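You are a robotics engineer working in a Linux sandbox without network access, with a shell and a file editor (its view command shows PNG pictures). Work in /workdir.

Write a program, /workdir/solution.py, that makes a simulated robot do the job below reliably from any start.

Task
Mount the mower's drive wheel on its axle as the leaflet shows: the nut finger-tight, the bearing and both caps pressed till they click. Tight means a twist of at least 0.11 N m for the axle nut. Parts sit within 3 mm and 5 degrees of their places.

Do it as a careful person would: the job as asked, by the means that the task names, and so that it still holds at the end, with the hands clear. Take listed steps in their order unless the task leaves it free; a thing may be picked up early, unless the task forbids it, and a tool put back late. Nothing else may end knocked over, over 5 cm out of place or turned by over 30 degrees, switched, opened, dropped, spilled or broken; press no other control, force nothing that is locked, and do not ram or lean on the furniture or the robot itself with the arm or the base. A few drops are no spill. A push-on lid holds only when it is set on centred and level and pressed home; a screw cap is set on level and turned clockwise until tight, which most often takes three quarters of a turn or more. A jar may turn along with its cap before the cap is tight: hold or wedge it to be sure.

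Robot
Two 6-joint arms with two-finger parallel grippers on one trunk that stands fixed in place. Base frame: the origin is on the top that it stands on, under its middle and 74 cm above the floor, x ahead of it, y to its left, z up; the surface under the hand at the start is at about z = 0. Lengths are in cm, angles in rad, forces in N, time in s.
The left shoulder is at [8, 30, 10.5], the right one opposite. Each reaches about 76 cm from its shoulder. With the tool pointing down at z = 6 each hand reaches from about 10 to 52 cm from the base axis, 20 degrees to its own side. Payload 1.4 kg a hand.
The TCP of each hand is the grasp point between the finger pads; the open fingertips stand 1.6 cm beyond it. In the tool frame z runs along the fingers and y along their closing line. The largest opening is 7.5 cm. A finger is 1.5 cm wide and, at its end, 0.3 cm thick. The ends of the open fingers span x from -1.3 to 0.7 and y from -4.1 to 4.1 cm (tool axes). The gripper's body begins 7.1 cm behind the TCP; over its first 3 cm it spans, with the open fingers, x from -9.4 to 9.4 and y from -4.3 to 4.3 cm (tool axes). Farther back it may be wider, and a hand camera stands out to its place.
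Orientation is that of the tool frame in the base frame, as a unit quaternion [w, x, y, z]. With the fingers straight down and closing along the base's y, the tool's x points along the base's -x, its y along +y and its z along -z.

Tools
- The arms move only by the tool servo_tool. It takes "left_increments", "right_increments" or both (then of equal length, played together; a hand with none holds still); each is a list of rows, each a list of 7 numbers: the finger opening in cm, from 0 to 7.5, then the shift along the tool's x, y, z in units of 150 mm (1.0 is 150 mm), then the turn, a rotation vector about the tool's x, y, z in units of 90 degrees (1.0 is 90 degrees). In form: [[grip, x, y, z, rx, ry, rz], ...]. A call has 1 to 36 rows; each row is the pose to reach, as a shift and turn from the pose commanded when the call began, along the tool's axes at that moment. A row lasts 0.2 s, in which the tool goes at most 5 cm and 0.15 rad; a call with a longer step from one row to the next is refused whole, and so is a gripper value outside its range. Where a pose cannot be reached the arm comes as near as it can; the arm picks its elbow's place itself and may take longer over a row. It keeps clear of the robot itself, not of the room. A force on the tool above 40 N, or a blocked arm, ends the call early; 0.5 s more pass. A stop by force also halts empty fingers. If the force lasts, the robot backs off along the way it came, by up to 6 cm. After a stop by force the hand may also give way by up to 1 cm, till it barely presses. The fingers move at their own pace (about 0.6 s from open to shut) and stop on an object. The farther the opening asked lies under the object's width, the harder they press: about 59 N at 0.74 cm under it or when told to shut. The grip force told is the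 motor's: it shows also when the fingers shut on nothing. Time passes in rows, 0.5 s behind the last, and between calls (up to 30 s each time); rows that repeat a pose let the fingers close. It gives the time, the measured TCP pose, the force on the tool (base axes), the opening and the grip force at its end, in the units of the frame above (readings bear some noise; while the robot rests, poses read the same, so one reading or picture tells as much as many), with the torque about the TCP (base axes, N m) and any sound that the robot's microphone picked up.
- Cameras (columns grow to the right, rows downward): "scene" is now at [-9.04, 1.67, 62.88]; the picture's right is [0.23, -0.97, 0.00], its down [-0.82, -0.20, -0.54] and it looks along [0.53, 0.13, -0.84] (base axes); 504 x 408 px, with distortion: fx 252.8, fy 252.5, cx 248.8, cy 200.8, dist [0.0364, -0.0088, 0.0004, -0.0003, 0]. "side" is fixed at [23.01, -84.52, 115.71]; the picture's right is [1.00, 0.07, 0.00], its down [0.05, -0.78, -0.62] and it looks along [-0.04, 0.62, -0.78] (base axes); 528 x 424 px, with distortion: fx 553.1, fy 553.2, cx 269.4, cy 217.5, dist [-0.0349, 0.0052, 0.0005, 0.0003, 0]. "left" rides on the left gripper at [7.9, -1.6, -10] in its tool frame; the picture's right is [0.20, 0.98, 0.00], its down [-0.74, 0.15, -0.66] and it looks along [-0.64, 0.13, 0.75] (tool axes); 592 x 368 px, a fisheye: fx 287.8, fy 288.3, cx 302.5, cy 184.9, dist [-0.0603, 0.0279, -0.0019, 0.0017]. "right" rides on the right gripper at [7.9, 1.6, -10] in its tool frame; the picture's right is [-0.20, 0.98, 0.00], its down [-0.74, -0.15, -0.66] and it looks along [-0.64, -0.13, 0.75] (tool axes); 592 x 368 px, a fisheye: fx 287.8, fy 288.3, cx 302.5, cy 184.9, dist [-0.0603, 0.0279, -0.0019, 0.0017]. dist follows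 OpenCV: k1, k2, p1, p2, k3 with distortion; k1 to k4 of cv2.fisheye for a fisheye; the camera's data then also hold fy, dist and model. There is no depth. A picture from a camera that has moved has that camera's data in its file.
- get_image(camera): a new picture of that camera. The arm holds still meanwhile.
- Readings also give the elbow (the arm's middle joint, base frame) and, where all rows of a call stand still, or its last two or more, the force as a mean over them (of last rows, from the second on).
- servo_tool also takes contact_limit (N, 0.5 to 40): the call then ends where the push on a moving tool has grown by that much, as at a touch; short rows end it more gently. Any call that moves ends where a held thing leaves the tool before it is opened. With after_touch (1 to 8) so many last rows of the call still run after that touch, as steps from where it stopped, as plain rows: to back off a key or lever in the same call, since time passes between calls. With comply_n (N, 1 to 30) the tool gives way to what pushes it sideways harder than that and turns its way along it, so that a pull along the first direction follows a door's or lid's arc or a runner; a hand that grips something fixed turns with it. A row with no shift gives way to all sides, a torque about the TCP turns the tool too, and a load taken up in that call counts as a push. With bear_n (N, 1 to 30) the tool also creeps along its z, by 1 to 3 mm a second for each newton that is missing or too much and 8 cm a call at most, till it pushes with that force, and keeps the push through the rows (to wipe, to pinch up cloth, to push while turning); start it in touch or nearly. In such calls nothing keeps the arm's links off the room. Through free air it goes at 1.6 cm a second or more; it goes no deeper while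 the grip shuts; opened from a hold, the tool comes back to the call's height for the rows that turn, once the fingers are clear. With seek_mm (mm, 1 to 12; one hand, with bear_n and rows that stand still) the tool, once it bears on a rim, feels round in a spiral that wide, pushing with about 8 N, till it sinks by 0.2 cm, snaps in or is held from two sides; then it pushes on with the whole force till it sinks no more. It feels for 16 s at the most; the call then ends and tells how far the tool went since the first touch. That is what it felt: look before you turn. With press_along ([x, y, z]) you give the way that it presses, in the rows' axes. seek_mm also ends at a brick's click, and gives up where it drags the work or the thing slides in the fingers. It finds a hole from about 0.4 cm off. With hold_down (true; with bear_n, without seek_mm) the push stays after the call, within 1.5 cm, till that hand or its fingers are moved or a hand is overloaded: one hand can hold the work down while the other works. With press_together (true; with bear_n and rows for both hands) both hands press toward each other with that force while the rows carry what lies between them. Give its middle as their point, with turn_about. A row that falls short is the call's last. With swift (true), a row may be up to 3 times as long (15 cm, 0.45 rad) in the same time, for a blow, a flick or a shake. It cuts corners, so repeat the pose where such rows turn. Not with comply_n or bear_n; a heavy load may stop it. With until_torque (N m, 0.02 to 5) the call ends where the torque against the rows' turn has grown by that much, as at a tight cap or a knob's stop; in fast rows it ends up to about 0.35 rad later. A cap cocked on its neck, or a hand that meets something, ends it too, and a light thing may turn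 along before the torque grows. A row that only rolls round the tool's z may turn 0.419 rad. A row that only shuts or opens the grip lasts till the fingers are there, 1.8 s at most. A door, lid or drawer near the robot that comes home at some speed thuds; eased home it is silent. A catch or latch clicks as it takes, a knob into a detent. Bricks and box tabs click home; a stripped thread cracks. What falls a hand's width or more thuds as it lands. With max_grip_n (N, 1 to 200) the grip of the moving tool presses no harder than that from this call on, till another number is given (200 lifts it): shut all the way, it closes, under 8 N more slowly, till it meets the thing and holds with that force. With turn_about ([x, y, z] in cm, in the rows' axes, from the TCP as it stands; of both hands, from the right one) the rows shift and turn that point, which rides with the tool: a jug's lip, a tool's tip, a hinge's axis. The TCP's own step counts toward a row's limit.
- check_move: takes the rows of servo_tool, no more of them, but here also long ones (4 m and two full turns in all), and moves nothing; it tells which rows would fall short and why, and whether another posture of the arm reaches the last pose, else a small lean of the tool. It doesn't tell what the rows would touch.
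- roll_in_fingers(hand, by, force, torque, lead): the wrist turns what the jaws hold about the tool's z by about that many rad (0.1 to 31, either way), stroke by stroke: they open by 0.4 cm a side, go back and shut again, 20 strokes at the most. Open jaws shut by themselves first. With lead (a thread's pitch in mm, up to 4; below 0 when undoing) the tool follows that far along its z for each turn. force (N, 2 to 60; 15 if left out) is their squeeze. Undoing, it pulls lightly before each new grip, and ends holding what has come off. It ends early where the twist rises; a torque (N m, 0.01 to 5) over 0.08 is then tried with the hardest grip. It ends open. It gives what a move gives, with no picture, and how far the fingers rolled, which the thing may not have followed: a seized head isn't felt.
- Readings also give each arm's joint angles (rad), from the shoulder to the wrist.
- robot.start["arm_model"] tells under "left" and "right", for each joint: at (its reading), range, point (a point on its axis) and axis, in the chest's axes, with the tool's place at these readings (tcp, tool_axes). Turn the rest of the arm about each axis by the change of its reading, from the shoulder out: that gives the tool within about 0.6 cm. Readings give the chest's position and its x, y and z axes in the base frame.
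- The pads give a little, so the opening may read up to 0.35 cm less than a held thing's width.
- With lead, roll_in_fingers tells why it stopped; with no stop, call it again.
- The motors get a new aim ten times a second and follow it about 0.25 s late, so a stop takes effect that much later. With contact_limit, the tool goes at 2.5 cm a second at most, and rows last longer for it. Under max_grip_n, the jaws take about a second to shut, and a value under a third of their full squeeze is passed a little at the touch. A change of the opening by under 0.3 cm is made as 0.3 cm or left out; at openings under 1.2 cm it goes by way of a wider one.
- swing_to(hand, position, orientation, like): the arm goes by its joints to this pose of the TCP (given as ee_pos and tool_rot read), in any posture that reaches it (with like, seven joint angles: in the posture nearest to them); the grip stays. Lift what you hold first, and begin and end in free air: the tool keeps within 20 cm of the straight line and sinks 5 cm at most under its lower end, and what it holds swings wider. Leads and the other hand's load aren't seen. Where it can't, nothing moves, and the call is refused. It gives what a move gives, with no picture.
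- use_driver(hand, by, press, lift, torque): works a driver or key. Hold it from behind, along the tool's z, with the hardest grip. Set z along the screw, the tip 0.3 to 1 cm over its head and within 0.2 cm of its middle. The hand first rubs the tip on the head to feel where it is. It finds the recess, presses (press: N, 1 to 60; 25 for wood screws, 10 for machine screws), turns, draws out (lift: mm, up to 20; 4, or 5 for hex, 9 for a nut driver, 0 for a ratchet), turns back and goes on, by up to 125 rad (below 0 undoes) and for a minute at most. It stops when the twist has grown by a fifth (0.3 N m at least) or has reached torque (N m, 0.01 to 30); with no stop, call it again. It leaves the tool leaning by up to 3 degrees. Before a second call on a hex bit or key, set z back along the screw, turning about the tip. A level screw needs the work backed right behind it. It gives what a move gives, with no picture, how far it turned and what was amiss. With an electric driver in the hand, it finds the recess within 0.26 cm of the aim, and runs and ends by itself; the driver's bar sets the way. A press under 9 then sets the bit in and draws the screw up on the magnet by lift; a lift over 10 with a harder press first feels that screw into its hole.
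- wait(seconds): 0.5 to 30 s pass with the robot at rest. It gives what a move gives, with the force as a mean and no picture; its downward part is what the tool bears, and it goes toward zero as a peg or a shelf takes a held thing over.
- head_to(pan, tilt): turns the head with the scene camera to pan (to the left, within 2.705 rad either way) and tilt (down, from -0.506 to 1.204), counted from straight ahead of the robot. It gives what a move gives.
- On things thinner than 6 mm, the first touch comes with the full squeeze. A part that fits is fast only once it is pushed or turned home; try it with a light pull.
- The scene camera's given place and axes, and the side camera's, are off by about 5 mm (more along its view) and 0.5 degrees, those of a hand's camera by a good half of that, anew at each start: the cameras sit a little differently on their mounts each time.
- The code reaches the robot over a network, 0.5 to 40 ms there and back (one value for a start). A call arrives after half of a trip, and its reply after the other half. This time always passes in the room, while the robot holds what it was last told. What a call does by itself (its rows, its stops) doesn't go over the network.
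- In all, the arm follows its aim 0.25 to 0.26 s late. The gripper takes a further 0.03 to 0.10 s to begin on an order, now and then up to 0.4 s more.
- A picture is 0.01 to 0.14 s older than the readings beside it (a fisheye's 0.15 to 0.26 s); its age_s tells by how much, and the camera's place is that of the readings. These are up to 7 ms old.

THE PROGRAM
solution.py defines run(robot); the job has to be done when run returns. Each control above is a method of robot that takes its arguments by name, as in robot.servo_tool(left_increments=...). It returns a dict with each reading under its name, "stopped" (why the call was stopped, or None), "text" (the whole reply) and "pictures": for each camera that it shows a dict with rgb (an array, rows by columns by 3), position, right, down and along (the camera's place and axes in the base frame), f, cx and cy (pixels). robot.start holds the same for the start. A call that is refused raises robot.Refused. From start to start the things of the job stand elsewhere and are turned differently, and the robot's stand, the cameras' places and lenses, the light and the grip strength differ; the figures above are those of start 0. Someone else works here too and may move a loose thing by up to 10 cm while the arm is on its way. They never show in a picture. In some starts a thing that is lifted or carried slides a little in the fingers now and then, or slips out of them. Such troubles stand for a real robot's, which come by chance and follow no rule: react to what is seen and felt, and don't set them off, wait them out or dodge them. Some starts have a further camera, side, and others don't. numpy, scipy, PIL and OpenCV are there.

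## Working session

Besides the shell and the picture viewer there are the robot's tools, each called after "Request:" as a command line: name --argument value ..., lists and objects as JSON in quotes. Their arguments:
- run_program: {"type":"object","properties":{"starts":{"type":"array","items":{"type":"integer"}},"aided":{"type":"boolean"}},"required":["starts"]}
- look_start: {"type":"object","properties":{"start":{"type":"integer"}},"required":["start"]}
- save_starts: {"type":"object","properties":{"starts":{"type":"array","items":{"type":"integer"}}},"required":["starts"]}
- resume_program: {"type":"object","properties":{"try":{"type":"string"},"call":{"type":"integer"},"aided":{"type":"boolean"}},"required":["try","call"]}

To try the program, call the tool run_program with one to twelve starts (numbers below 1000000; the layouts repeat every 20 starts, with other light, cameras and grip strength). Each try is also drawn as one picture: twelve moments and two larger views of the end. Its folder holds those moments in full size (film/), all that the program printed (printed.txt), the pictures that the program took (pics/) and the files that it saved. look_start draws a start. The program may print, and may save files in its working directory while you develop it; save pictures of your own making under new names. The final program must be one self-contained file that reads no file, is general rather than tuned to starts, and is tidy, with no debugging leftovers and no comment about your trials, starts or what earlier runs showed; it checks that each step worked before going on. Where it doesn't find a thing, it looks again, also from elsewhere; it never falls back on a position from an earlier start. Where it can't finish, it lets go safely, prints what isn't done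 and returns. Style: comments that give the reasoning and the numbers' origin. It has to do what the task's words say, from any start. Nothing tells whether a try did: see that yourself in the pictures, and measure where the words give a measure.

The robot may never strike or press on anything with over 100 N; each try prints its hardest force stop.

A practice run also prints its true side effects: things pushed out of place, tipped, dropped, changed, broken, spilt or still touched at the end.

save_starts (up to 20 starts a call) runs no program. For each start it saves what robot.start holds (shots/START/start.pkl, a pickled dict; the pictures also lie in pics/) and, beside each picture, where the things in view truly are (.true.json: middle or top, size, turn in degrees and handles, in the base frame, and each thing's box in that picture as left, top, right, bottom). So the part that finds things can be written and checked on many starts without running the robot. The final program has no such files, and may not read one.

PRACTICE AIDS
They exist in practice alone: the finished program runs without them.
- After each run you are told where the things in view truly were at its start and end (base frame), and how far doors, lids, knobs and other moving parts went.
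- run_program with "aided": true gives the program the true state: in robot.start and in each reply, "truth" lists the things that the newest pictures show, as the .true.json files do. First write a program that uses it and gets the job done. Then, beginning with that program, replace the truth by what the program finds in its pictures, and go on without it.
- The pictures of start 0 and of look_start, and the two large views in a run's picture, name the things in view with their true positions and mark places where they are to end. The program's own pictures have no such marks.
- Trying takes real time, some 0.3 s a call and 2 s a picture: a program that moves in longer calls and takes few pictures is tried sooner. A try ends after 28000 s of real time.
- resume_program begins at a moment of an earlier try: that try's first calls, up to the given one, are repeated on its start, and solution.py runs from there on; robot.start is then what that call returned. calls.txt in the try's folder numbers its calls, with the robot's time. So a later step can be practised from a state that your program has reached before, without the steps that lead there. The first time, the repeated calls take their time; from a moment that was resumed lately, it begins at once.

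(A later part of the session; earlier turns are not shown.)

View /tmp/a.png

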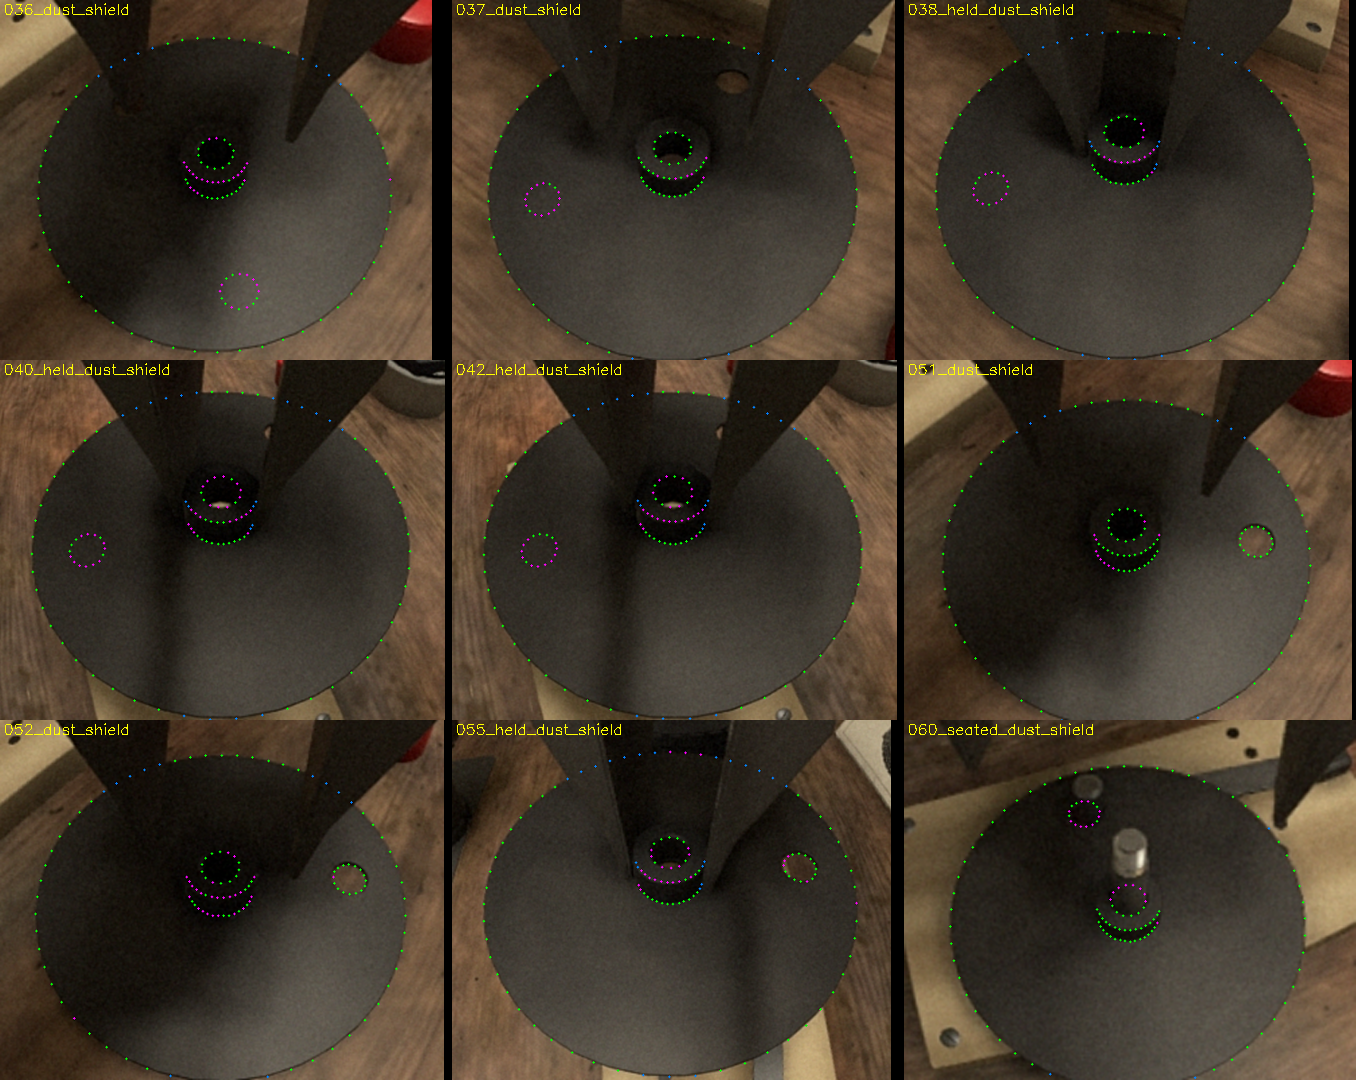

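```bash
cd /workdir; wc -l src/*.py; cat src/a_geometry.py src/b_things.py
```

```text
  255 src/a_geometry.py
  144 src/b_things.py
  274 src/c_arm.py
   81 src/d_room.py
  109 src/e_finding.py
  277 src/f_bench.py
  436 src/g_job.py
 1576 total
"""Mounts the mower's drive wheel as the leaflet shows.

The order is: dust shield, pinion gear, pinion cap, wheel, bearing, axle nut, hub cap.

The head camera finds the base and the parts by their colour and maps what else stands on the
bench. The arms' readings are millimetres and degrees off, so each arm is first calibrated on the
base with its own camera, and every grip and every seat is then measured close up by fitting an
edge model of the part to the picture. The arm nearer to the axle mounts; the other one hands over
what lies out of its reach by way of the bench. A step counts as done only when the part is seen on
its seat and, where it should, has clicked or come tight; otherwise it is taken up again.
"""
from itertools import chain

import cv2
import numpy as np
from scipy.ndimage import distance_transform_edt
from scipy.optimize import least_squares
from scipy.spatial.transform import Rotation

# ---------------------------------------------------------------- poses (4 x 4 matrices, cm)

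UP = np.array([0., 0., 1.])
inv = np.linalg.inv
norm = np.linalg.norm
rad = np.radians


class Trouble(Exception):
    """A step did not work; the text says what was seen."""


def frame(shift=(0, 0, 0), turn=(0, 0, 0)):
    """Pose from a shift and a rotation vector; both may be stacked."""
    shift, turn = np.broadcast_arrays(np.asarray(shift, float), np.asarray(turn, float))
    T = np.zeros(shift.shape[:-1] + (4, 4))
    T[..., :3, :3] = Rotation.from_rotvec(turn.reshape(-1, 3).copy()).as_matrix().reshape(shift.shape + (3,))
    T[..., :3, 3] = shift
    T[..., 3, 3] = 1
    return T


def twist(T):
    """Shift and rotation vector of a pose: the inverse of frame()."""
    turn = Rotation.from_matrix(T[..., :3, :3].reshape(-1, 3, 3)).as_rotvec()
    return np.concatenate([T[..., :3, 3], turn.reshape(T.shape[:-2] + (3,))], -1)


def nudge(x):
    return frame(x[..., :3], x[..., 3:])


def put(T, points):
    """Points carried by a pose (or by each of a stack of poses)."""
    return points @ T[..., :3, :3].swapaxes(-1, -2) + T[..., None, :3, 3]


def flat(x, y, yaw=0., z=0.):
    return frame((x, y, z), yaw * UP)


def raised(T, height):
    return frame(np.multiply.outer(height, UP)) @ T


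def yaw_of(T):
    return np.arctan2(T[..., 1, 0], T[..., 0, 0])


def wrap(angle):
    return (angle + np.pi) % (2 * np.pi) - np.pi


def ring(radius, z, count=16):
    a = np.arange(count) * 2 * np.pi / count
    return np.c_[radius * np.cos(a), radius * np.sin(a), np.full(count, z)]


def box(xs, ys, zs):
    return np.array([(x, y, z) for x in xs for y in ys for z in zs], float)


# ---------------------------------------------------------------- cameras

class Camera:
    """One picture with its lens and the pose it was taken from."""

    def __init__(self, picture):
        self.rgb = picture['rgb'].astype(np.float32)
        self.pose = frame(picture['position'], Rotation.from_matrix(
            np.array([picture['right'], picture['down'], picture['along']]).T).as_rotvec())
        self.focal = np.array([picture['f'], picture.get('fy', picture['f'])])
        self.centre = np.array([picture['cx'], picture['cy']])
        self.dist = np.array(picture['dist'])
        self.fisheye = picture['model'] == 'fisheye'
        self.hidden = np.zeros(self.rgb.shape[:2], np.uint8)

    def project(self, points):
        X = (points - self.pose[:3, 3]) @ self.pose[:3, :3]
        k = self.dist
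        if self.fisheye:
            r = np.hypot(X[..., 0], X[..., 1]) + 1e-9
            t = np.minimum(np.arctan2(r, X[..., 2]), 1.5)
            xy = X[..., :2] * (t * np.polyval([*k[::-1], 1], t * t) / r)[..., None]
        else:
            x, y = np.moveaxis((X[..., :2] / np.maximum(X[..., 2:], 1e-3)).clip(-9, 9), -1, 0)
            r2 = np.minimum(x * x + y * y, 4)
            d = np.polyval([k[4], k[1], k[0], 1], r2)
            xy = np.stack([x * d + 2 * k[2] * x * y + k[3] * (r2 + 2 * x * x),
                           y * d + k[2] * (r2 + 2 * y * y) + 2 * k[3] * x * y], -1)
        return xy * self.focal + self.centre

    def eye(self, T):
        """Where the camera is, in the frame of a thing."""
        return (inv(T) @ self.pose)[:3, 3]

    def cover(self, bodies):
        """The pixels that convex bodies (lists of points) cover."""
        mask = np.zeros_like(self.hidden)
        for points in bodies:
            way = points - self.pose[:3, 3]
            ahead = way @ self.pose[:3, 2] > .2 * norm(way, axis=1)
            if ahead.any():
                cv2.fillConvexPoly(mask, cv2.convexHull(self.project(points[ahead]).round().astype(np.int32)), 1)
        return mask

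    def hide(self, bodies):
        self.hidden |= self.cover(bodies)

    def sees(self, uv):
        rows, columns = self.hidden.shape
        u, v = np.moveaxis(uv.round().astype(int), -1, 0)
        inside = (u > 3) & (u < columns - 4) & (v > 3) & (v < rows - 4)
        if self.fisheye:                     # the lens's circle ends 60 degrees off its axis
            inside &= norm((uv - self.centre) / self.focal, axis=-1) < 0.97
        return inside & (self.hidden[v.clip(0, rows - 1), u.clip(0, columns - 1)] == 0)


def sample(image, uv, how=cv2.INTER_LINEAR):
    uv = uv.astype(np.float32)
    return cv2.remap(image, uv[..., 0], uv[..., 1], how, borderMode=cv2.BORDER_REPLICATE)


# ---------------------------------------------------------------- edge models
# A model is a table of edge points: place, tangent, outward direction, and the colour by which
# the inside outshines the outside (all zero: any change of colour counts).

LIGHT = np.full(3, 1 / 3)
DARK = -LIGHT
RED = np.array([1, -.7, -.3])
ORANGE = np.array([1., 0, -1])
BRASS = np.array([.2, .8, -1])
GREY = np.array([-1., 0, 1])
ANY = np.zeros(3)


def arc(radius, z, colour, count, middle=0., half=np.pi, at=(0, 0)):
    a = middle + half * (2 * (np.arange(count) + .5) / count - 1)
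    out = np.c_[np.cos(a), np.sin(a), 0 * a]
    return np.c_[radius * out + (*at, z), np.cross(UP, out), out, np.tile(colour, (count, 1))]


def edge(a, b, out, colour, count):
    a, b = np.array(a, float), np.array(b, float)
    points = a + np.outer((np.arange(count) + .5) / count, b - a)
    return np.c_[points, np.tile(np.r_[(b - a) / norm(b - a), out, colour], (count, 1))]


def flanks(radius, z0, z1, eye, colour, count, at=(0, 0)):
    """The two sides of an upright cylinder as seen from the eye."""
    way = eye[:2] - at
    half = np.arccos(min(radius / norm(way), .99))
    sides = []
    for a in np.arctan2(way[1], way[0]) + np.array([-half, half]):
        out = np.array([np.cos(a), np.sin(a), 0])
        sides.append(edge(radius * out + (*at, z0), radius * out + (*at, z1), out, colour, count))
    return np.concatenate(sides)


def near(radius, z, eye, colour, count, half=1.3):
    return arc(radius, z, colour, count, np.arctan2(eye[1], eye[0]), half)


def far(radius, z, eye, colour, count, half=1.4):
    return near(radius, z, -eye, colour, count, half)


def image_edges(cam, T, model):
    """Pixel, unit tangent and outward unit normal of each model point."""
    uv = cam.project(put(T, model[:, :3]))
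    along = cam.project(put(T, model[:, :3] + .01 * model[:, 3:6])) - uv
    out = cam.project(put(T, model[:, :3] + .01 * model[:, 6:9])) - uv
    along /= norm(along, axis=1, keepdims=True) + 1e-12
    normal = np.c_[along[:, 1], -along[:, 0]]
    return uv, along, normal * np.sign((normal * out).sum(1, keepdims=True))


def contrast(step, colour):
    """How strongly a step in colour (last axis) speaks for edges of these colours."""
    return np.where(colour.any(-1), (step * colour).sum(-1), norm(step, axis=-1) / 1.7)


def measure(cam, T, model, reach):
    """Finds each model edge within `reach` pixels, to a fraction of a pixel."""
    uv, along, normal = image_edges(cam, T, model)
    s = np.arange(-reach - 1, reach + 1.01, .5)
    line = uv[:, None] + s[:, None] * normal[:, None]
    profile = sum(sample(cam.rgb, line + k * along[:, None], cv2.INTER_CUBIC) for k in (-.8, 0, .8)) / 3
    step = contrast(profile[:, :-2] - profile[:, 2:], model[:, None, 9:])
    mid = step[:, 1:-1]
    peaks = np.where((mid >= step[:, :-2]) & (mid >= step[:, 2:]), mid * np.exp(-.5 * (s[2:-2] / reach) ** 2), -1)
    best, each = peaks.argmax(1), np.arange(len(model))
    a, b, c = (step[each, best + k] for k in range(3))
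    offset = s[best + 2] + .25 * (a - c) / np.minimum(a - 2 * b + c, -1e-6)
    seen = cam.sees(uv)
    return uv + offset[:, None] * normal, normal, seen, seen & (peaks.max(1) > 0) & (b > 2)


def scan(cam, T, model, shifts, blur=1.2):
    """The best of many shifts (base frame) of a model, with its mean edge strength (0 to 1)."""
    smooth = cv2.GaussianBlur(cam.rgb, (0, 0), blur)
    _, _, normal = image_edges(cam, T, model)
    uv = cam.project(put(T, model[:, :3]) + shifts[:, None])
    step = sample(smooth, uv - .5 * normal) - sample(smooth, uv + .5 * normal)
    strength = np.tanh(contrast(step, model[:, 9:]) / 5) * cam.sees(uv)
    score = strength.mean(1)
    return score.max(), frame(shifts[score.argmax()]) @ T


def lattice(reach, step, heights=(0.,)):
    a = np.arange(-reach, reach + 1e-6, step)
    return np.stack(np.meshgrid(a, a, heights), -1).reshape(-1, 3)


class Fit:
    """A model laid on a picture. `spread` says how far each of the six coordinates may give."""

    def __init__(self, cam, edges, T, spread, reaches=(4, 3, 2, 1.5)):
        x, stiffness = np.zeros(6), np.diag(1 / np.asarray(spread, float) ** 2)
        steps = nudge(1e-4 * np.r_[np.zeros((1, 6)), np.eye(6)])
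        for reach in reaches:
            model = edges(cam.eye(T @ nudge(x)))
            found, normal, seen, good = measure(cam, T @ nudge(x), model, reach)
            for _ in range(3):
                self.pose = T @ nudge(x)
                misses = ((cam.project(put(self.pose @ steps, model[:, :3])) - found) * normal).sum(-1)
                miss, slope = misses[0], (misses[1:] - misses[0]).T / 1e-4
                # Edges are good to half a pixel; those that miss by more count less and less.
                weight = good / (1 + (3 * miss / reach) ** 2) / .5
                self.slope, self.miss = slope * weight[:, None], miss * weight
                x = x - np.linalg.solve(self.slope.T @ self.slope + stiffness,
                                        self.slope.T @ self.miss + stiffness @ x)
        self.agree = good & (np.abs(miss) < .8)
        self.seen = seen.mean()
        self.share = self.agree.sum() / max(seen.sum(), 1)
        self.points = put(self.pose, model[:, :3])  # DBG


# ---------------------------------------------------------------- the things of the job
# All sizes were measured from pictures of the parts. Each thing's frame stands on its underside,
# on its axis; the base's x runs from the axle to the drive shaft.

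BOARD_TOP = 1.8
ARM_TOP = BOARD_TOP + .48            # the red arm that carries axle and shaft
AXLE_TOP = BOARD_TOP + 6.72
SHAFT_TOP = BOARD_TOP + 2.59
SHAFT_X = 5.0
BOARD_X, BOARD_Y = (-3.994, 8.354), (-12.948, 9.382)


def base_edges(eye):
    (x0, x1), (y0, y1), z, shaft = BOARD_X, BOARD_Y, BOARD_TOP, (SHAFT_X, 0)
    rows = [edge((x0, y0, z), (x0, y1, z), (-1, 0, 0), LIGHT, 30), edge((x1, y0, z), (x1, y1, z), (1, 0, 0), LIGHT, 30),
            edge((x0, y0, z), (x1, y0, z), (0, -1, 0), LIGHT, 16), edge((x0, y1, z), (x1, y1, z), (0, 1, 0), LIGHT, 16),
            arc(2.0, ARM_TOP, RED, 20, np.pi, np.pi / 2), arc(2.4, ARM_TOP, RED, 20, 0, np.pi / 2, shaft),
            flanks(.6, ARM_TOP + .5, AXLE_TOP - 1.6, eye, ANY, 8), axle_tip_edges(eye),
            flanks(.58, ARM_TOP + .3, SHAFT_TOP - .3, eye, ANY, 5, shaft)]
    rows += [arc(.394, z + .07, (-1, 0, .6), 12, at=(x, y)) for x in (-2.91, 7.27) for y in (-11.87, 8.304)]
    # The lever's detent holes lie on a circle round the shaft.
    rows += [arc(.323, z, DARK, 12, at=(SHAFT_X + 8.6 * np.cos(a), 8.6 * np.sin(a)))
             for a in rad([-73.9, -83.9, -111.9, -121.9, -131.9])]
    return np.concatenate(rows)


def axle_tip_edges(eye):
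    return np.concatenate([arc(.4, AXLE_TOP, ANY, 16), flanks(.5, AXLE_TOP - .9, AXLE_TOP - .3, eye, ANY, 3)])


def shield_edges(eye):
    return np.concatenate([arc(7.2, .2, GREY + DARK, 60), arc(.665, .2, LIGHT - GREY, 16, at=(SHAFT_X, 0)),
                           arc(.652, 1.59, DARK, 14), near(1.21, 1.59, eye, LIGHT, 16), near(1.21, .2, eye, DARK, 16)])


def gear_edges(eye):
    rows = [arc(.6, 1.4, DARK, 16)]
    for a in np.arange(13) * 2 * np.pi / 13:
        out, side = np.array([np.cos(a), np.sin(a), 0]), np.array([-np.sin(a), np.cos(a), 0])
        rows += [edge(1.15 * out + s * .192 * side + 1.4 * UP, 1.45 * out + s * .125 * side + 1.4 * UP, s * side, ANY, 2)
                 for s in (-1, 1)]
        rows.append(arc(1.5, 1.4, ANY, 1, a))
    return np.concatenate(rows)


def pinion_cap_edges(eye):
    return np.concatenate([far(.935, .87, eye, ORANGE, 16), near(.935, 0, eye, ORANGE, 16, 1.4),
                           flanks(.935, .2, .7, eye, ORANGE, 3)])


def wheel_edges(eye):
    return np.concatenate([arc(7.272, 4.1, LIGHT, 48), far(6.848, 4.07, eye, DARK, 30, 2.), arc(2.095, 4.27, ANY, 24),
                           arc(1.44, 4.28, DARK, 20), far(.642, 3.38, eye, DARK, 10, 1.5), near(2.49, 3.31, eye, ANY, 12),
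                           near(2.54, 2.86, eye, ANY, 12), near(2.108, 3.39, eye, ANY, 12)])


def bearing_edges(eye):
    return np.concatenate([far(1.61, 1.14, eye, ANY, 24, 1.7), near(1.61, 1.08, eye, ANY, 16), arc(1.194, 1.2, DARK, 24),
                           arc(.86, 1.2, LIGHT, 20), arc(.64, 1.2, ANY, 16), near(1.39, 0, eye, ANY, 10, 1.)])


def nut_edges(eye):
    rows = [arc(.535, 1.2, ANY, 14), near(1.12, .15, eye, BRASS, 16, 1.7)]
    for a in np.arange(6) * np.pi / 3:
        out, side = np.array([np.cos(a), np.sin(a), 0]), np.array([-np.sin(a), np.cos(a), 0])
        middle = .848 * out + 1.15 * UP
        rows.append(edge(middle - .39 * side, middle + .39 * side, out, ANY, 3))
    return np.concatenate(rows)


def hub_cap_edges(eye):
    return np.concatenate([far(2.495, 2.66, eye, RED, 24), near(2.495, 0, eye, RED, 24, 1.4),
                           flanks(2.495, .4, 2.2, eye, RED, 8)])


class Part:
    def __init__(self, name, edges, shape, repeat, width, tips, seat, entry, x=0.):
        self.name, self.edges = name, edges
        self.shape = shape                   # stacked cylinders: (radius, from z, to z)
        self.repeat = repeat                 # turn after which it looks the same (0: round)
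        self.width, self.tips = width, tips  # width where it is gripped, height of the fingertips there
        self.opening = min(7.5, width + 2.2)
        self.seat = seat                     # height of its underside when mounted
        self.place = frame((x, 0, seat))     # ... and its pose on the base
        self.entry = entry - seat            # how far over its seat it begins to slide on
        self.radius, self.height = max(s[0] for s in shape), max(s[2] for s in shape)

    def bodies(self, T, margin=0.):
        return [put(T, np.r_[ring(r + margin, z0, 24), ring(r + margin, z1, 24)]) for r, z0, z1 in self.shape]


SHIELD = Part('dust shield', shield_edges, [(7.2, 0, .2), (1.21, .2, 1.6)], 2 * np.pi, 2.42, .45, ARM_TOP, AXLE_TOP)
GEAR = Part('pinion gear', gear_edges, [(1.5, 0, 1.4)], 2 * np.pi / 13, 2.6, .35, 2.58, SHAFT_TOP, SHAFT_X)
PINION_CAP = Part('pinion cap', pinion_cap_edges, [(.95, 0, 1.)], 0, 1.9, .25, 4.0, SHAFT_TOP, SHAFT_X)
WHEEL = Part('drive wheel', wheel_edges, [(9.9, 0, 4.4)], 0, 4.2, 3.7, 2.7, AXLE_TOP - 1.17)
BEARING = Part('wheel bearing', bearing_edges, [(1.59, 0, 1.2)], 0, 3.1, .6, 6.1, AXLE_TOP)
NUT = Part('axle nut', nut_edges, [(1.09, 0, 1.2)], np.pi / 3, 1.65, .45, 7.37, AXLE_TOP)
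HUB_CAP = Part('hub cap', hub_cap_edges, [(2.5, 0, 2.9)], 0, 5.0, 1.2, 6.1, 6.97)
PARTS = [SHIELD, GEAR, PINION_CAP, WHEEL, BEARING, NUT, HUB_CAP]      # in the leaflet's order

# ---------------------------------------------------------------- the gripper (tool frame)

TIP = 1.55                           # the fingertips stand this far beyond the TCP
# Cuts through a finger: z, least x, greatest x, thickness outward from its pad.
FINGER_CUTS = [(TIP, -.6, .65, .3), (-1.3, -3.3, .65, .8), (-3.6, -5.6, .7, 1.75), (-6.5, -9.6, .7, 3.9)]
FINGER_COLOUR = np.array([-1., -.1, .4])


def finger_edges(opening):
    rows = []
    for s in (-1, 1):
        def at(x, y, z):
            return x, s * (opening / 2 + y), z
        rows += [edge(at(.6, .295, 1.3), at(.6, .634, -.6), (0, s, 0), FINGER_COLOUR, 10),
                 edge(at(.6, .788, -1.3), at(.6, 1.742, -3.6), (0, s, 0), FINGER_COLOUR, 12),
                 edge(at(-.65, -.042, 1.3), at(-3.4, .113, -1.5), (0, -s, 0), FINGER_COLOUR, 14),
                 edge(at(.5, 0, TIP), at(-.3, 0, TIP), (0, -s, 0), FINGER_COLOUR, 5),
                 edge(at(.6, .06, 1.512), at(.6, .2, 1.512), UP, FINGER_COLOUR, 3)]
    return np.concatenate(rows)


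def slab(cut0, cut1, step):
    """Points on the sides of a body between two rectangles (z, x0, x1, y0, y1)."""
    points = []
    for z, x0, x1, y0, y1 in np.linspace(cut0, cut1, 2 + int(abs(cut1[0] - cut0[0]) / step)):
        xs, ys = (np.linspace(a, b, 2 + int(abs(b - a) / step)) for a, b in ((x0, x1), (y0, y1)))
        points += [(x, y, z) for x in xs for y in (y0, y1)] + [(x, y, z) for x in (x0, x1) for y in ys[1:-1]]
    return np.array(points)


def finger_bodies(opening, margin=0.):
    bodies = []
    for s in (-1, 1):
        cuts = [(z + margin, x0 - margin, x1 + margin, s * (opening / 2 - margin), s * (opening / 2 + y + margin))
                for z, x0, x1, y in FINGER_CUTS]
        bodies += [slab(a, b, 1.1) for a, b in zip(cuts, cuts[1:])]
    return bodies


PALM = slab((-7., -9.6, 1., -5.5, 5.5), (-10., -9.6, 1., -5.5, 5.5), 2.5)
WRIST = np.r_[slab((-7.1, 1., 9.4, -4.3, 4.3), (-10., 1., 9.4, -4.3, 4.3), 3.1),      # with the camera
              slab((-14., -8.4, 0., -4., 4.), (-24., -8.4, 0., -4., 4.), 5.1)]
```

```bash
cd /workdir; cat src/c_arm.py src/d_room.py
```

```text
# ---------------------------------------------------------------- an arm

DOWN = frame(turn=(0, np.pi, 0))     # fingers down, the hand camera on the robot's side
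JOINTS = [0, 1, 3, 4, 5, 6]          # the third of the seven readings is no joint
ROW_UNITS = np.array([15.] * 3 + [np.pi / 2] * 3)
MOUNTS = {'left': frame((7.84, -1.635, -10.09), (-.5987, -.487, 1.3041)),
          'right': frame((7.84, 1.635, -10.09), (-.5139, -.632, 1.6901))}
GAINS = np.array([8000.] * 3 + [1000.] * 3)      # N cm for each rad that a joint trails its command
# How far the real arm may differ from its readings: six joint offsets, the shoulder's sag with
# reach, the place (as the head camera has it) and tilt of its foot, and the camera's seat on its mount.
ERROR_SPREAD = np.r_[[rad(2.5)] * 6, rad(.5), 1., 1., .2, rad([.3, .3, .01]), .25, .2, .33, [rad(.3)] * 3]
# What that model leaves unexplained in one picture.
VIEW_SPREAD = np.r_[[.04] * 3, [rad(.12)] * 3]


class Place:
    """Where a thing rests. `spread` is the trust in the first guess (x, y, yaw)."""

    def __init__(self, x, y, yaw=0., z=0., spread=(3., 3., 3.)):
        self.guess, self.spread = np.array([x, y, yaw], float), np.array(spread)
        self.at, self.z = self.guess.copy(), z

    @property
    def pose(self):
        return flat(*self.at, self.z)


class Arm:
    """Moves by true poses: what the camera has seen corrects what the motors read."""

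    def __init__(self, job, side, start):
        self.job, self.side = job, side
        model, chest = start['arm_model'][side], np.array(start['chest position'])
        self.rest, self.range = np.array(model['at'])[JOINTS], np.array(model['range'])[JOINTS]
        self.points, self.axes = np.array(model['point'])[JOINTS] + chest, np.array(model['axis'])[JOINTS]
        self.axes /= norm(self.axes, axis=1, keepdims=True)
        self.screws = np.zeros((6, 4, 4))
        self.screws[:, :3, :3] = np.cross(np.eye(3), self.axes[:, None])
        self.screws[:, :3, 3] = np.cross(self.points, self.axes)
        self.tool = frame(chest + model['tcp'], Rotation.from_matrix(np.transpose(model['tool_axes'])).as_rotvec())
        self.foot = self.points[0, :2]
        self.error, self.views = np.zeros(len(ERROR_SPREAD)), []
        self.grip = 7.5
        self.load, self.hold = None, None            # the part in the fingers and its pose in the tool frame
        self.aim = self.angles                       # joint angles of the commanded pose
        self.lag = np.zeros(6)                       # how far the command must lead for the joints to arrive

    # ---- readings

    def read(self, key):
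        return self.job.reply[f'{self.side}_{key}']

    @property
    def reading(self):
        return frame(self.read('ee_pos'), Rotation.from_quat(np.roll(self.read('tool_rot'), -1)).as_rotvec())

    @property
    def angles(self):
        """Joint angles that fit the tool's place, which is read more finely than the joints."""
        return self.inverse(self.reading, np.array(self.read('joint angles'))[JOINTS], 3)[0]

    @property
    def pose(self):
        return self.true_pose(self.angles)

    @property
    def holds(self):
        """Whether the opening fits the part in the fingers; the pads give by up to 0.35 cm."""
        return self.load is not None and -.45 < self.read('opening') - self.load.width < .15

    # ---- kinematics

    def links(self, q):
        a = (q - self.rest)[..., None, None]
        T = np.eye(4) + np.sin(a) * self.screws + (1 - np.cos(a)) * (self.screws @ self.screws)
        for i in range(1, 6):
            T[..., i, :, :] = T[..., i - 1, :, :] @ T[..., i, :, :]
        return T

    def forward(self, q):
        return self.links(q)[..., 5, :, :] @ self.tool

    def slope(self, links):
        """How the tool shifts and turns with each joint."""
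        axes = (links[..., :3, :3] @ self.axes[..., None])[..., 0]
        points = put(links, self.points[:, None])[..., 0, :]
        return np.concatenate([np.cross(axes, (links[..., 5:, :, :] @ self.tool)[..., :3, 3] - points), axes], -1)

    def inverse(self, T, q, rounds=20):
        """Damped Newton steps; gives the angles and by how many cm they miss the pose."""
        q = np.broadcast_to(q, T.shape[:-2] + (6,)).copy()
        for _ in range(rounds):
            links = self.links(q)
            now = links[..., 5, :, :] @ self.tool
            miss = np.concatenate([T[..., :3, 3] - now[..., :3, 3], 20 * twist(T @ inv(now))[..., 3:]], -1)
            if np.abs(miss).max(initial=0) < 1e-3:
                break
            slope = self.slope(links) * np.repeat([1, 20], 3)
            step = np.linalg.solve(slope @ slope.swapaxes(-1, -2) + .3 * np.eye(6), slope @ miss[..., None])[..., 0]
            q += step / np.maximum(1, np.abs(step).max(-1, keepdims=True) / .4)
            q[..., 2] = q[..., 2].clip(.1, 2.75)     # keep the elbow up and bent
        return q, norm(miss, axis=-1)

    def offsets(self, q, error):
        offsets = np.broadcast_to(error[:6], q.shape).copy()
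        offsets[..., 1] += error[6] * (q[..., 1] - .4)
        return offsets

    def true_pose(self, q, error=None):
        error = self.error if error is None else error
        foot = flat(*self.foot)
        return foot @ nudge(error[7:13]) @ inv(foot) @ self.forward(q + self.offsets(q, error))

    def reach(self, T):
        """Angles that bring the real tool to these poses, and the room (rad) left to the joints' ends."""
        foot = flat(*self.foot)
        T = foot @ inv(nudge(self.error[7:13])) @ inv(foot) @ T
        wrist = put(T, np.array([[-4.4, 0, -16.5]]))[..., 0, :]          # where the last two axes cross
        bearing = self.bearing(wrist)
        q = np.broadcast_to([0, .6, 1.5, .9, np.pi / 2, 0], T.shape[:-2] + (6,)).copy()
        q[..., 0] = bearing * self.axes[0, 2]
        q[..., 5] = wrap(yaw_of(T @ DOWN) - bearing) * np.sign(self.axes[5, 2])
        q, miss = self.inverse(T, q)
        q = q - self.offsets(q - self.error[:6], self.error)
        room = np.minimum(q - self.range[:, 0], self.range[:, 1] - q).min(-1)
        return q, np.where(miss < .02, room, -1.)

    def bodies(self, margin=0.):
        """Convex bodies that hold the arm as it stands: foot, upper arm, forearm, wrist and hand."""
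        q = self.angles
        joints = put(self.links(q + self.offsets(q, self.error)), self.points[:, None])[:, 0]
        ball = np.concatenate([ring(np.cos(a), np.sin(a), 10) for a in rad([-75, -40, 0, 40, 75])])
        ends = [(joints[0] - 4 * UP, 4.8), (joints[1], 4.5), (.45 * joints[1] + .55 * joints[2], 3.4), (joints[2], 6.2),
                (joints[3], 4.), (joints[5], 4.5)]
        limbs = [np.r_[a + (r + margin) * ball, b + (s + margin) * ball] for (a, r), (b, s) in zip(ends, ends[1:])]
        return limbs + [put(self.pose, body) for body in finger_bodies(self.grip, margin) + [PALM, WRIST]]

    def bearing(self, points):
        return np.arctan2(points[..., 1] - self.foot[1], points[..., 0] - self.foot[0])

    # ---- pictures and calibration

    def look(self):
        """A picture from the hand, placed as truly as is known, with the gripper masked out."""
        cam = Camera(self.job.call('get_image', camera=self.side)['pictures'][self.side])
        cam.angles = self.inverse(cam.pose @ inv(MOUNTS[self.side]), self.angles, 3)[0]
        cam.opening = self.read('opening')
        self.job.record(self, cam)  # DBG
        return self.placed(cam)

    def camera_pose(self, q):
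        return self.true_pose(q) @ MOUNTS[self.side] @ nudge(self.error[13:])

    def placed(self, cam):
        cam.tool = self.true_pose(cam.angles)
        cam.pose = self.camera_pose(cam.angles)
        cam.hidden[:] = 0
        cam.hide(put(cam.tool, body) for body in finger_bodies(cam.opening, .1) + [PALM])
        return cam

    def learn(self, cam, fit, place):
        """Keeps what a fit says about a thing's pose before the camera (place None: the fingers)."""
        u, s, vt = np.linalg.svd(fit.slope, full_matrices=False)
        slope, miss = s[:, None] * vt, u.T @ fit.miss
        soften = inv(np.linalg.cholesky(np.eye(6) + slope @ np.diag(VIEW_SPREAD ** 2) @ slope.T))
        self.views.append((cam.angles, place, inv(fit.pose) @ cam.pose, soften @ slope, soften @ miss))
        del self.views[12:-24]                       # the first, spread-out views and the newest ones stay

    def calibrate(self):
        """The arm's errors and the things' places that best explain all its pictures."""
        angles, owners, seen, slopes, misses = zip(*self.views)
        angles, seen, slopes, misses = map(np.array, (angles, seen, slopes, misses))
        places = list(dict.fromkeys(p for p in owners if p))
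        index = np.array([places.index(p) if p else 0 for p in owners])
        fingers = np.array([p is None for p in owners])[:, None, None]
        heights, n = np.array([p.z for p in places]), len(ERROR_SPREAD)
        guess = np.concatenate([np.zeros(n)] + [p.guess for p in places])
        spread = np.concatenate([ERROR_SPREAD] + [p.spread for p in places])

        def residuals(x):
            tools = self.true_pose(angles, x[:n])
            at = x[n:].reshape(-1, 3)
            things = np.where(fingers, tools, frame(np.c_[at[:, :2], heights], at[:, 2:] * UP)[index])
            off = twist(seen @ inv(tools @ MOUNTS[self.side] @ nudge(x[13:n])) @ things)
            return np.r_[((slopes @ off[..., None])[..., 0] + misses).ravel(), (x - guess) / spread]

        start = np.concatenate([self.error] + [p.at for p in places])
        result = least_squares(residuals, start, x_scale=spread, loss='soft_l1', f_scale=2.5, max_nfev=12)
        self.error = result.x[:n]
        for place, at in zip(places, result.x[n:].reshape(-1, 3)):
            place.at = at
        self.job.log('calibrate', self.side, np.round(norm(result.fun[:6 * len(angles)].reshape(-1, 6), axis=1), 1)[-12:], 'dq', np.round(np.degrees(self.error[:7]), 2), 'foot', np.round(self.error[7:10], 2), np.round(np.degrees(self.error[10:12]), 2), 'mount', np.round(self.error[13:16], 2), np.round(np.degrees(self.error[16:]), 2), 'last', np.round(places[index[-1]].at, 3))  # DBG

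    # ---- motion

    def send(self, path, rest=0, **options):
        """Commands a list of joint angles, one row each."""
        path = np.clip(np.r_[path, [path[-1]] * rest] if rest else path, self.range[:, 0] + .005, self.range[:, 1] - .005)
        for first in range(0, len(path), 22):        # 22 rows turn by less than half a circle
            piece = path[first:first + 22]
            rows = np.c_[np.full(len(piece), self.grip), twist(inv(self.forward(self.aim)) @ self.forward(piece)) / ROW_UNITS]
            reply = self.job.call('servo_tool', **{self.side + '_increments': rows.tolist()}, **options)
            self.aim = piece[-1]
            if reply['stopped']:
                self.aim = self.angles
                raise Trouble(f"the {self.side} arm was stopped: {reply['stopped']}")

    def follow(self, corners, speed=3., turn=.12, rest=0, **options):
        """Runs through these joint angles at up to `speed` cm and `turn` rad a row, easing in and out."""
        corners = np.r_[[self.aim], np.reshape(corners, (-1, 6)) + self.lag]
        path = np.concatenate([np.linspace(a, b, 12, endpoint=False) for a, b in zip(corners, corners[1:])] + [corners[-1:]])
        poses = self.forward(path)
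        steps = twist(inv(poses[:-1]) @ poses[1:])
        rows = np.maximum(norm(steps[:, :3], axis=1) / speed, norm(steps[:, 3:], axis=1) / turn)
        length = np.r_[0, np.cumsum(rows + 1e-9)]
        count = int(np.ceil(length[-1])) + (2 if length[-1] > 1 else 0)
        pace = np.minimum(1, np.minimum(np.arange(count) + 1, count - np.arange(count)) * .4)
        when = np.cumsum(pace) / pace.sum() * length[-1]
        self.send(np.stack([np.interp(when, length, column) for column in path.T], 1), rest, **options)

    def line(self, goal, speed=1.5, rest=0, **options):
        """A straight move of the tool."""
        start = self.wanted
        way = twist(inv(start) @ goal)
        count = 1 + int(norm(way[:3]) + 10 * norm(way[3:]))
        q, room = self.reach(start @ nudge(np.linspace(0, way, count + 1)[1:]))
        if room.min() < -.03:
            raise Trouble(f'the {self.side} arm cannot reach {goal[:3, 3].round(1)}')
        self.follow(q, speed, rest=rest, **options)

    def settle(self, goal, tolerance, tries=5):
        """Comes to rest exactly at a pose.

        Friction leaves each joint up to 0.015 rad short, so the command is led on by what is
        still missing, until the tool is within `tolerance` sideways."""
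        q = self.reach(goal)[0]
        self.line(goal, .7, rest=1)
        for _ in range(tries):
            miss = twist(inv(self.pose) @ goal)
            if norm((goal[:3, :3] @ miss[:3]) * [1, 1, .6]) < tolerance and norm(miss[3:]) < rad(1):
                break
            self.steer(q, .8)
            self.follow([q], rest=1)
        self.job.log('  settled', _, np.round(twist(inv(self.pose) @ goal) * [1, 1, 1, 57.3, 57.3, 57.3], 2), 'lag', np.round(self.lag * 1e3, 1))  # DBG
        if norm((self.pose - goal)[:3, 3]) > .45:
            raise Trouble(f'something keeps the {self.side} hand from {goal[:3, 3].round(1)}')

    def steer(self, q, share):
        self.lag = self.lag + (share * (q - self.angles)).clip(-.025, .025)

    def bear(self, force):
        """Presses straight down on what the tool touches.

        The wrist is far softer than the shoulder, so a command that merely lies lower would also
        tip the tool and push it sideways. Here each joint is led by its own share of the torque."""
        q = self.angles
        self.lag = -force * self.slope(self.links(q))[:, 2] / GAINS
        self.follow([q], .6, rest=2)

    @property
    def wanted(self):
        """The pose that the arm was last sent to."""
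        return self.true_pose(self.aim - self.lag)

    def lift(self, rise):
        """Straight up from where the tool really is."""
        goal, self.lag = raised(self.pose, rise), np.zeros(6)
        self.line(goal, 1., rest=2)

    def fingers(self, opening, **options):
        self.grip = float(np.clip(opening, 0, 7.5))
        self.send(np.array([self.aim] * 3), **options)


# ---------------------------------------------------------------- room to move

CELL = .25
MAP_CORNER, MAP_SHAPE = np.array([-30., -95.]), (480, 760)


def cells(points):
    i, j = np.moveaxis(((points[..., :2] - MAP_CORNER) / CELL).round().astype(int), -1, 0)
    return i.clip(0, MAP_SHAPE[0] - 1), j.clip(0, MAP_SHAPE[1] - 1)


def paint(heights, points):
    """Raises a height map to the top of a convex body."""
    patch = np.zeros(MAP_SHAPE, np.uint8)
    cv2.fillConvexPoly(patch, cv2.convexHull(np.transpose(cells(points)[::-1]).astype(np.int32)), 1)
    np.maximum(heights, patch * np.float32(points[:, 2].max()), out=heights)


def swollen(heights, margin):
    """The same things, wider and higher by a margin; the bare bench stays as it is."""
    size = 2 * int(round(margin / CELL)) + 1
    wide = cv2.dilate(heights, cv2.getStructuringElement(cv2.MORPH_ELLIPSE, (size, size)))
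    return np.where(wide > 0, wide + margin, 0)


def overlap(heights, poses, points):
    """How deep (cm) the points reach into the height map, for each pose."""
    P = put(poses, points)
    return (heights[cells(P)] - P[..., 2]).max(-1).clip(0, 8)


def hand_points(opening, load=None, hold=None):
    bodies = finger_bodies(opening) + [PALM, WRIST]
    if load:
        bodies += [put(hold, ring(r * share, z0, 6 + int(4 * r))) for r, z0, _ in load.shape for share in (.5, .75, 1)]
    return np.concatenate(bodies)


def leaned(T, bearing, lean):
    """The tool tipped so that its fingers point away from the arm's foot."""
    axis = np.stack([np.sin(bearing), -np.cos(bearing), 0 * bearing], -1)
    T = np.broadcast_to(T, np.shape(lean) + (4, 4))
    return frame(T[..., :3, 3], axis * np.asarray(lean)[..., None]) @ frame(-T[..., :3, 3]) @ T


def travel(arm, goal, heights):
    """To a pose in free air, by the route that best keeps clear: up, drawn in, round, out and down."""
    first, (last, room) = arm.aim - arm.lag, arm.reach(goal)
    if room < 0:
        raise Trouble(f'the {arm.side} arm cannot reach {goal[:3, 3].round(1)}')
    levels, radii, leans = np.meshgrid([0, 8, 12, 15.5, 19, 24], [99, 42, 34, 27, 21], rad([0, 8, 16, 25, 40, 55]), indexing='ij')
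    vias = []
    for end in (arm.true_pose(first), goal):
        way = end[:2, 3] - arm.foot
        shift = np.concatenate([np.minimum(radii / norm(way) - 1, 0)[..., None] * way, (levels - end[2, 3]).clip(0)[..., None]], -1)
        q, room = arm.reach(leaned(frame(shift) @ end, arm.bearing(end[:3, 3]), leans))
        least = (room > .03).argmax(-1)[..., None]               # the least lean that reaches it
        vias.append(np.take_along_axis(q, least[..., None], -2)[(room > .03).any(-1), 0])
    points = hand_points(arm.grip, arm.load, arm.hold)
    maps = [(swollen(heights, margin), weight) for margin, weight in ((.25, 60), (1.5, 8), (3., .7))]

    def cost(a, b, count):
        poses = arm.true_pose(np.linspace(*np.broadcast_arrays(a, b), count))
        length = norm(np.diff(poses[..., :3, 3], axis=0), axis=-1).sum(0) + 4 * norm(a - b, axis=-1)
        low = (1.5 - put(poses, points)[..., 2].min(-1)).clip(0)
        return length * (1 + (20 * low + sum(w * overlap(m, poses, points) for m, w in maps)).mean(0))

    out, back = cost(first, vias[0], 10), cost(vias[1], last, 10)
    routes = [(cost(first, last, 40), [last])]
    for i in np.argsort(out)[:14]:
        across = out[i] + cost(vias[0][i], vias[1], 20) + back
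        routes.append((across.min(), [vias[0][i], vias[1][across.argmin()], last]))
    price, route = min(routes, key=lambda r: r[0])
    arm.job.log('  travel', arm.side, round(price), [np.round(arm.true_pose(q)[:3, 3], 1).tolist() for q in route])  # DBG
    arm.lag = np.zeros(6)
    arm.follow(route, 2.5 if arm.load else 3.5, rest=2)
    if norm((arm.pose - goal)[:3, 3]) > 4:
        arm.aim = arm.angles
        raise Trouble(f'the {arm.side} arm fell short of {goal[:3, 3].round(1)}')
```

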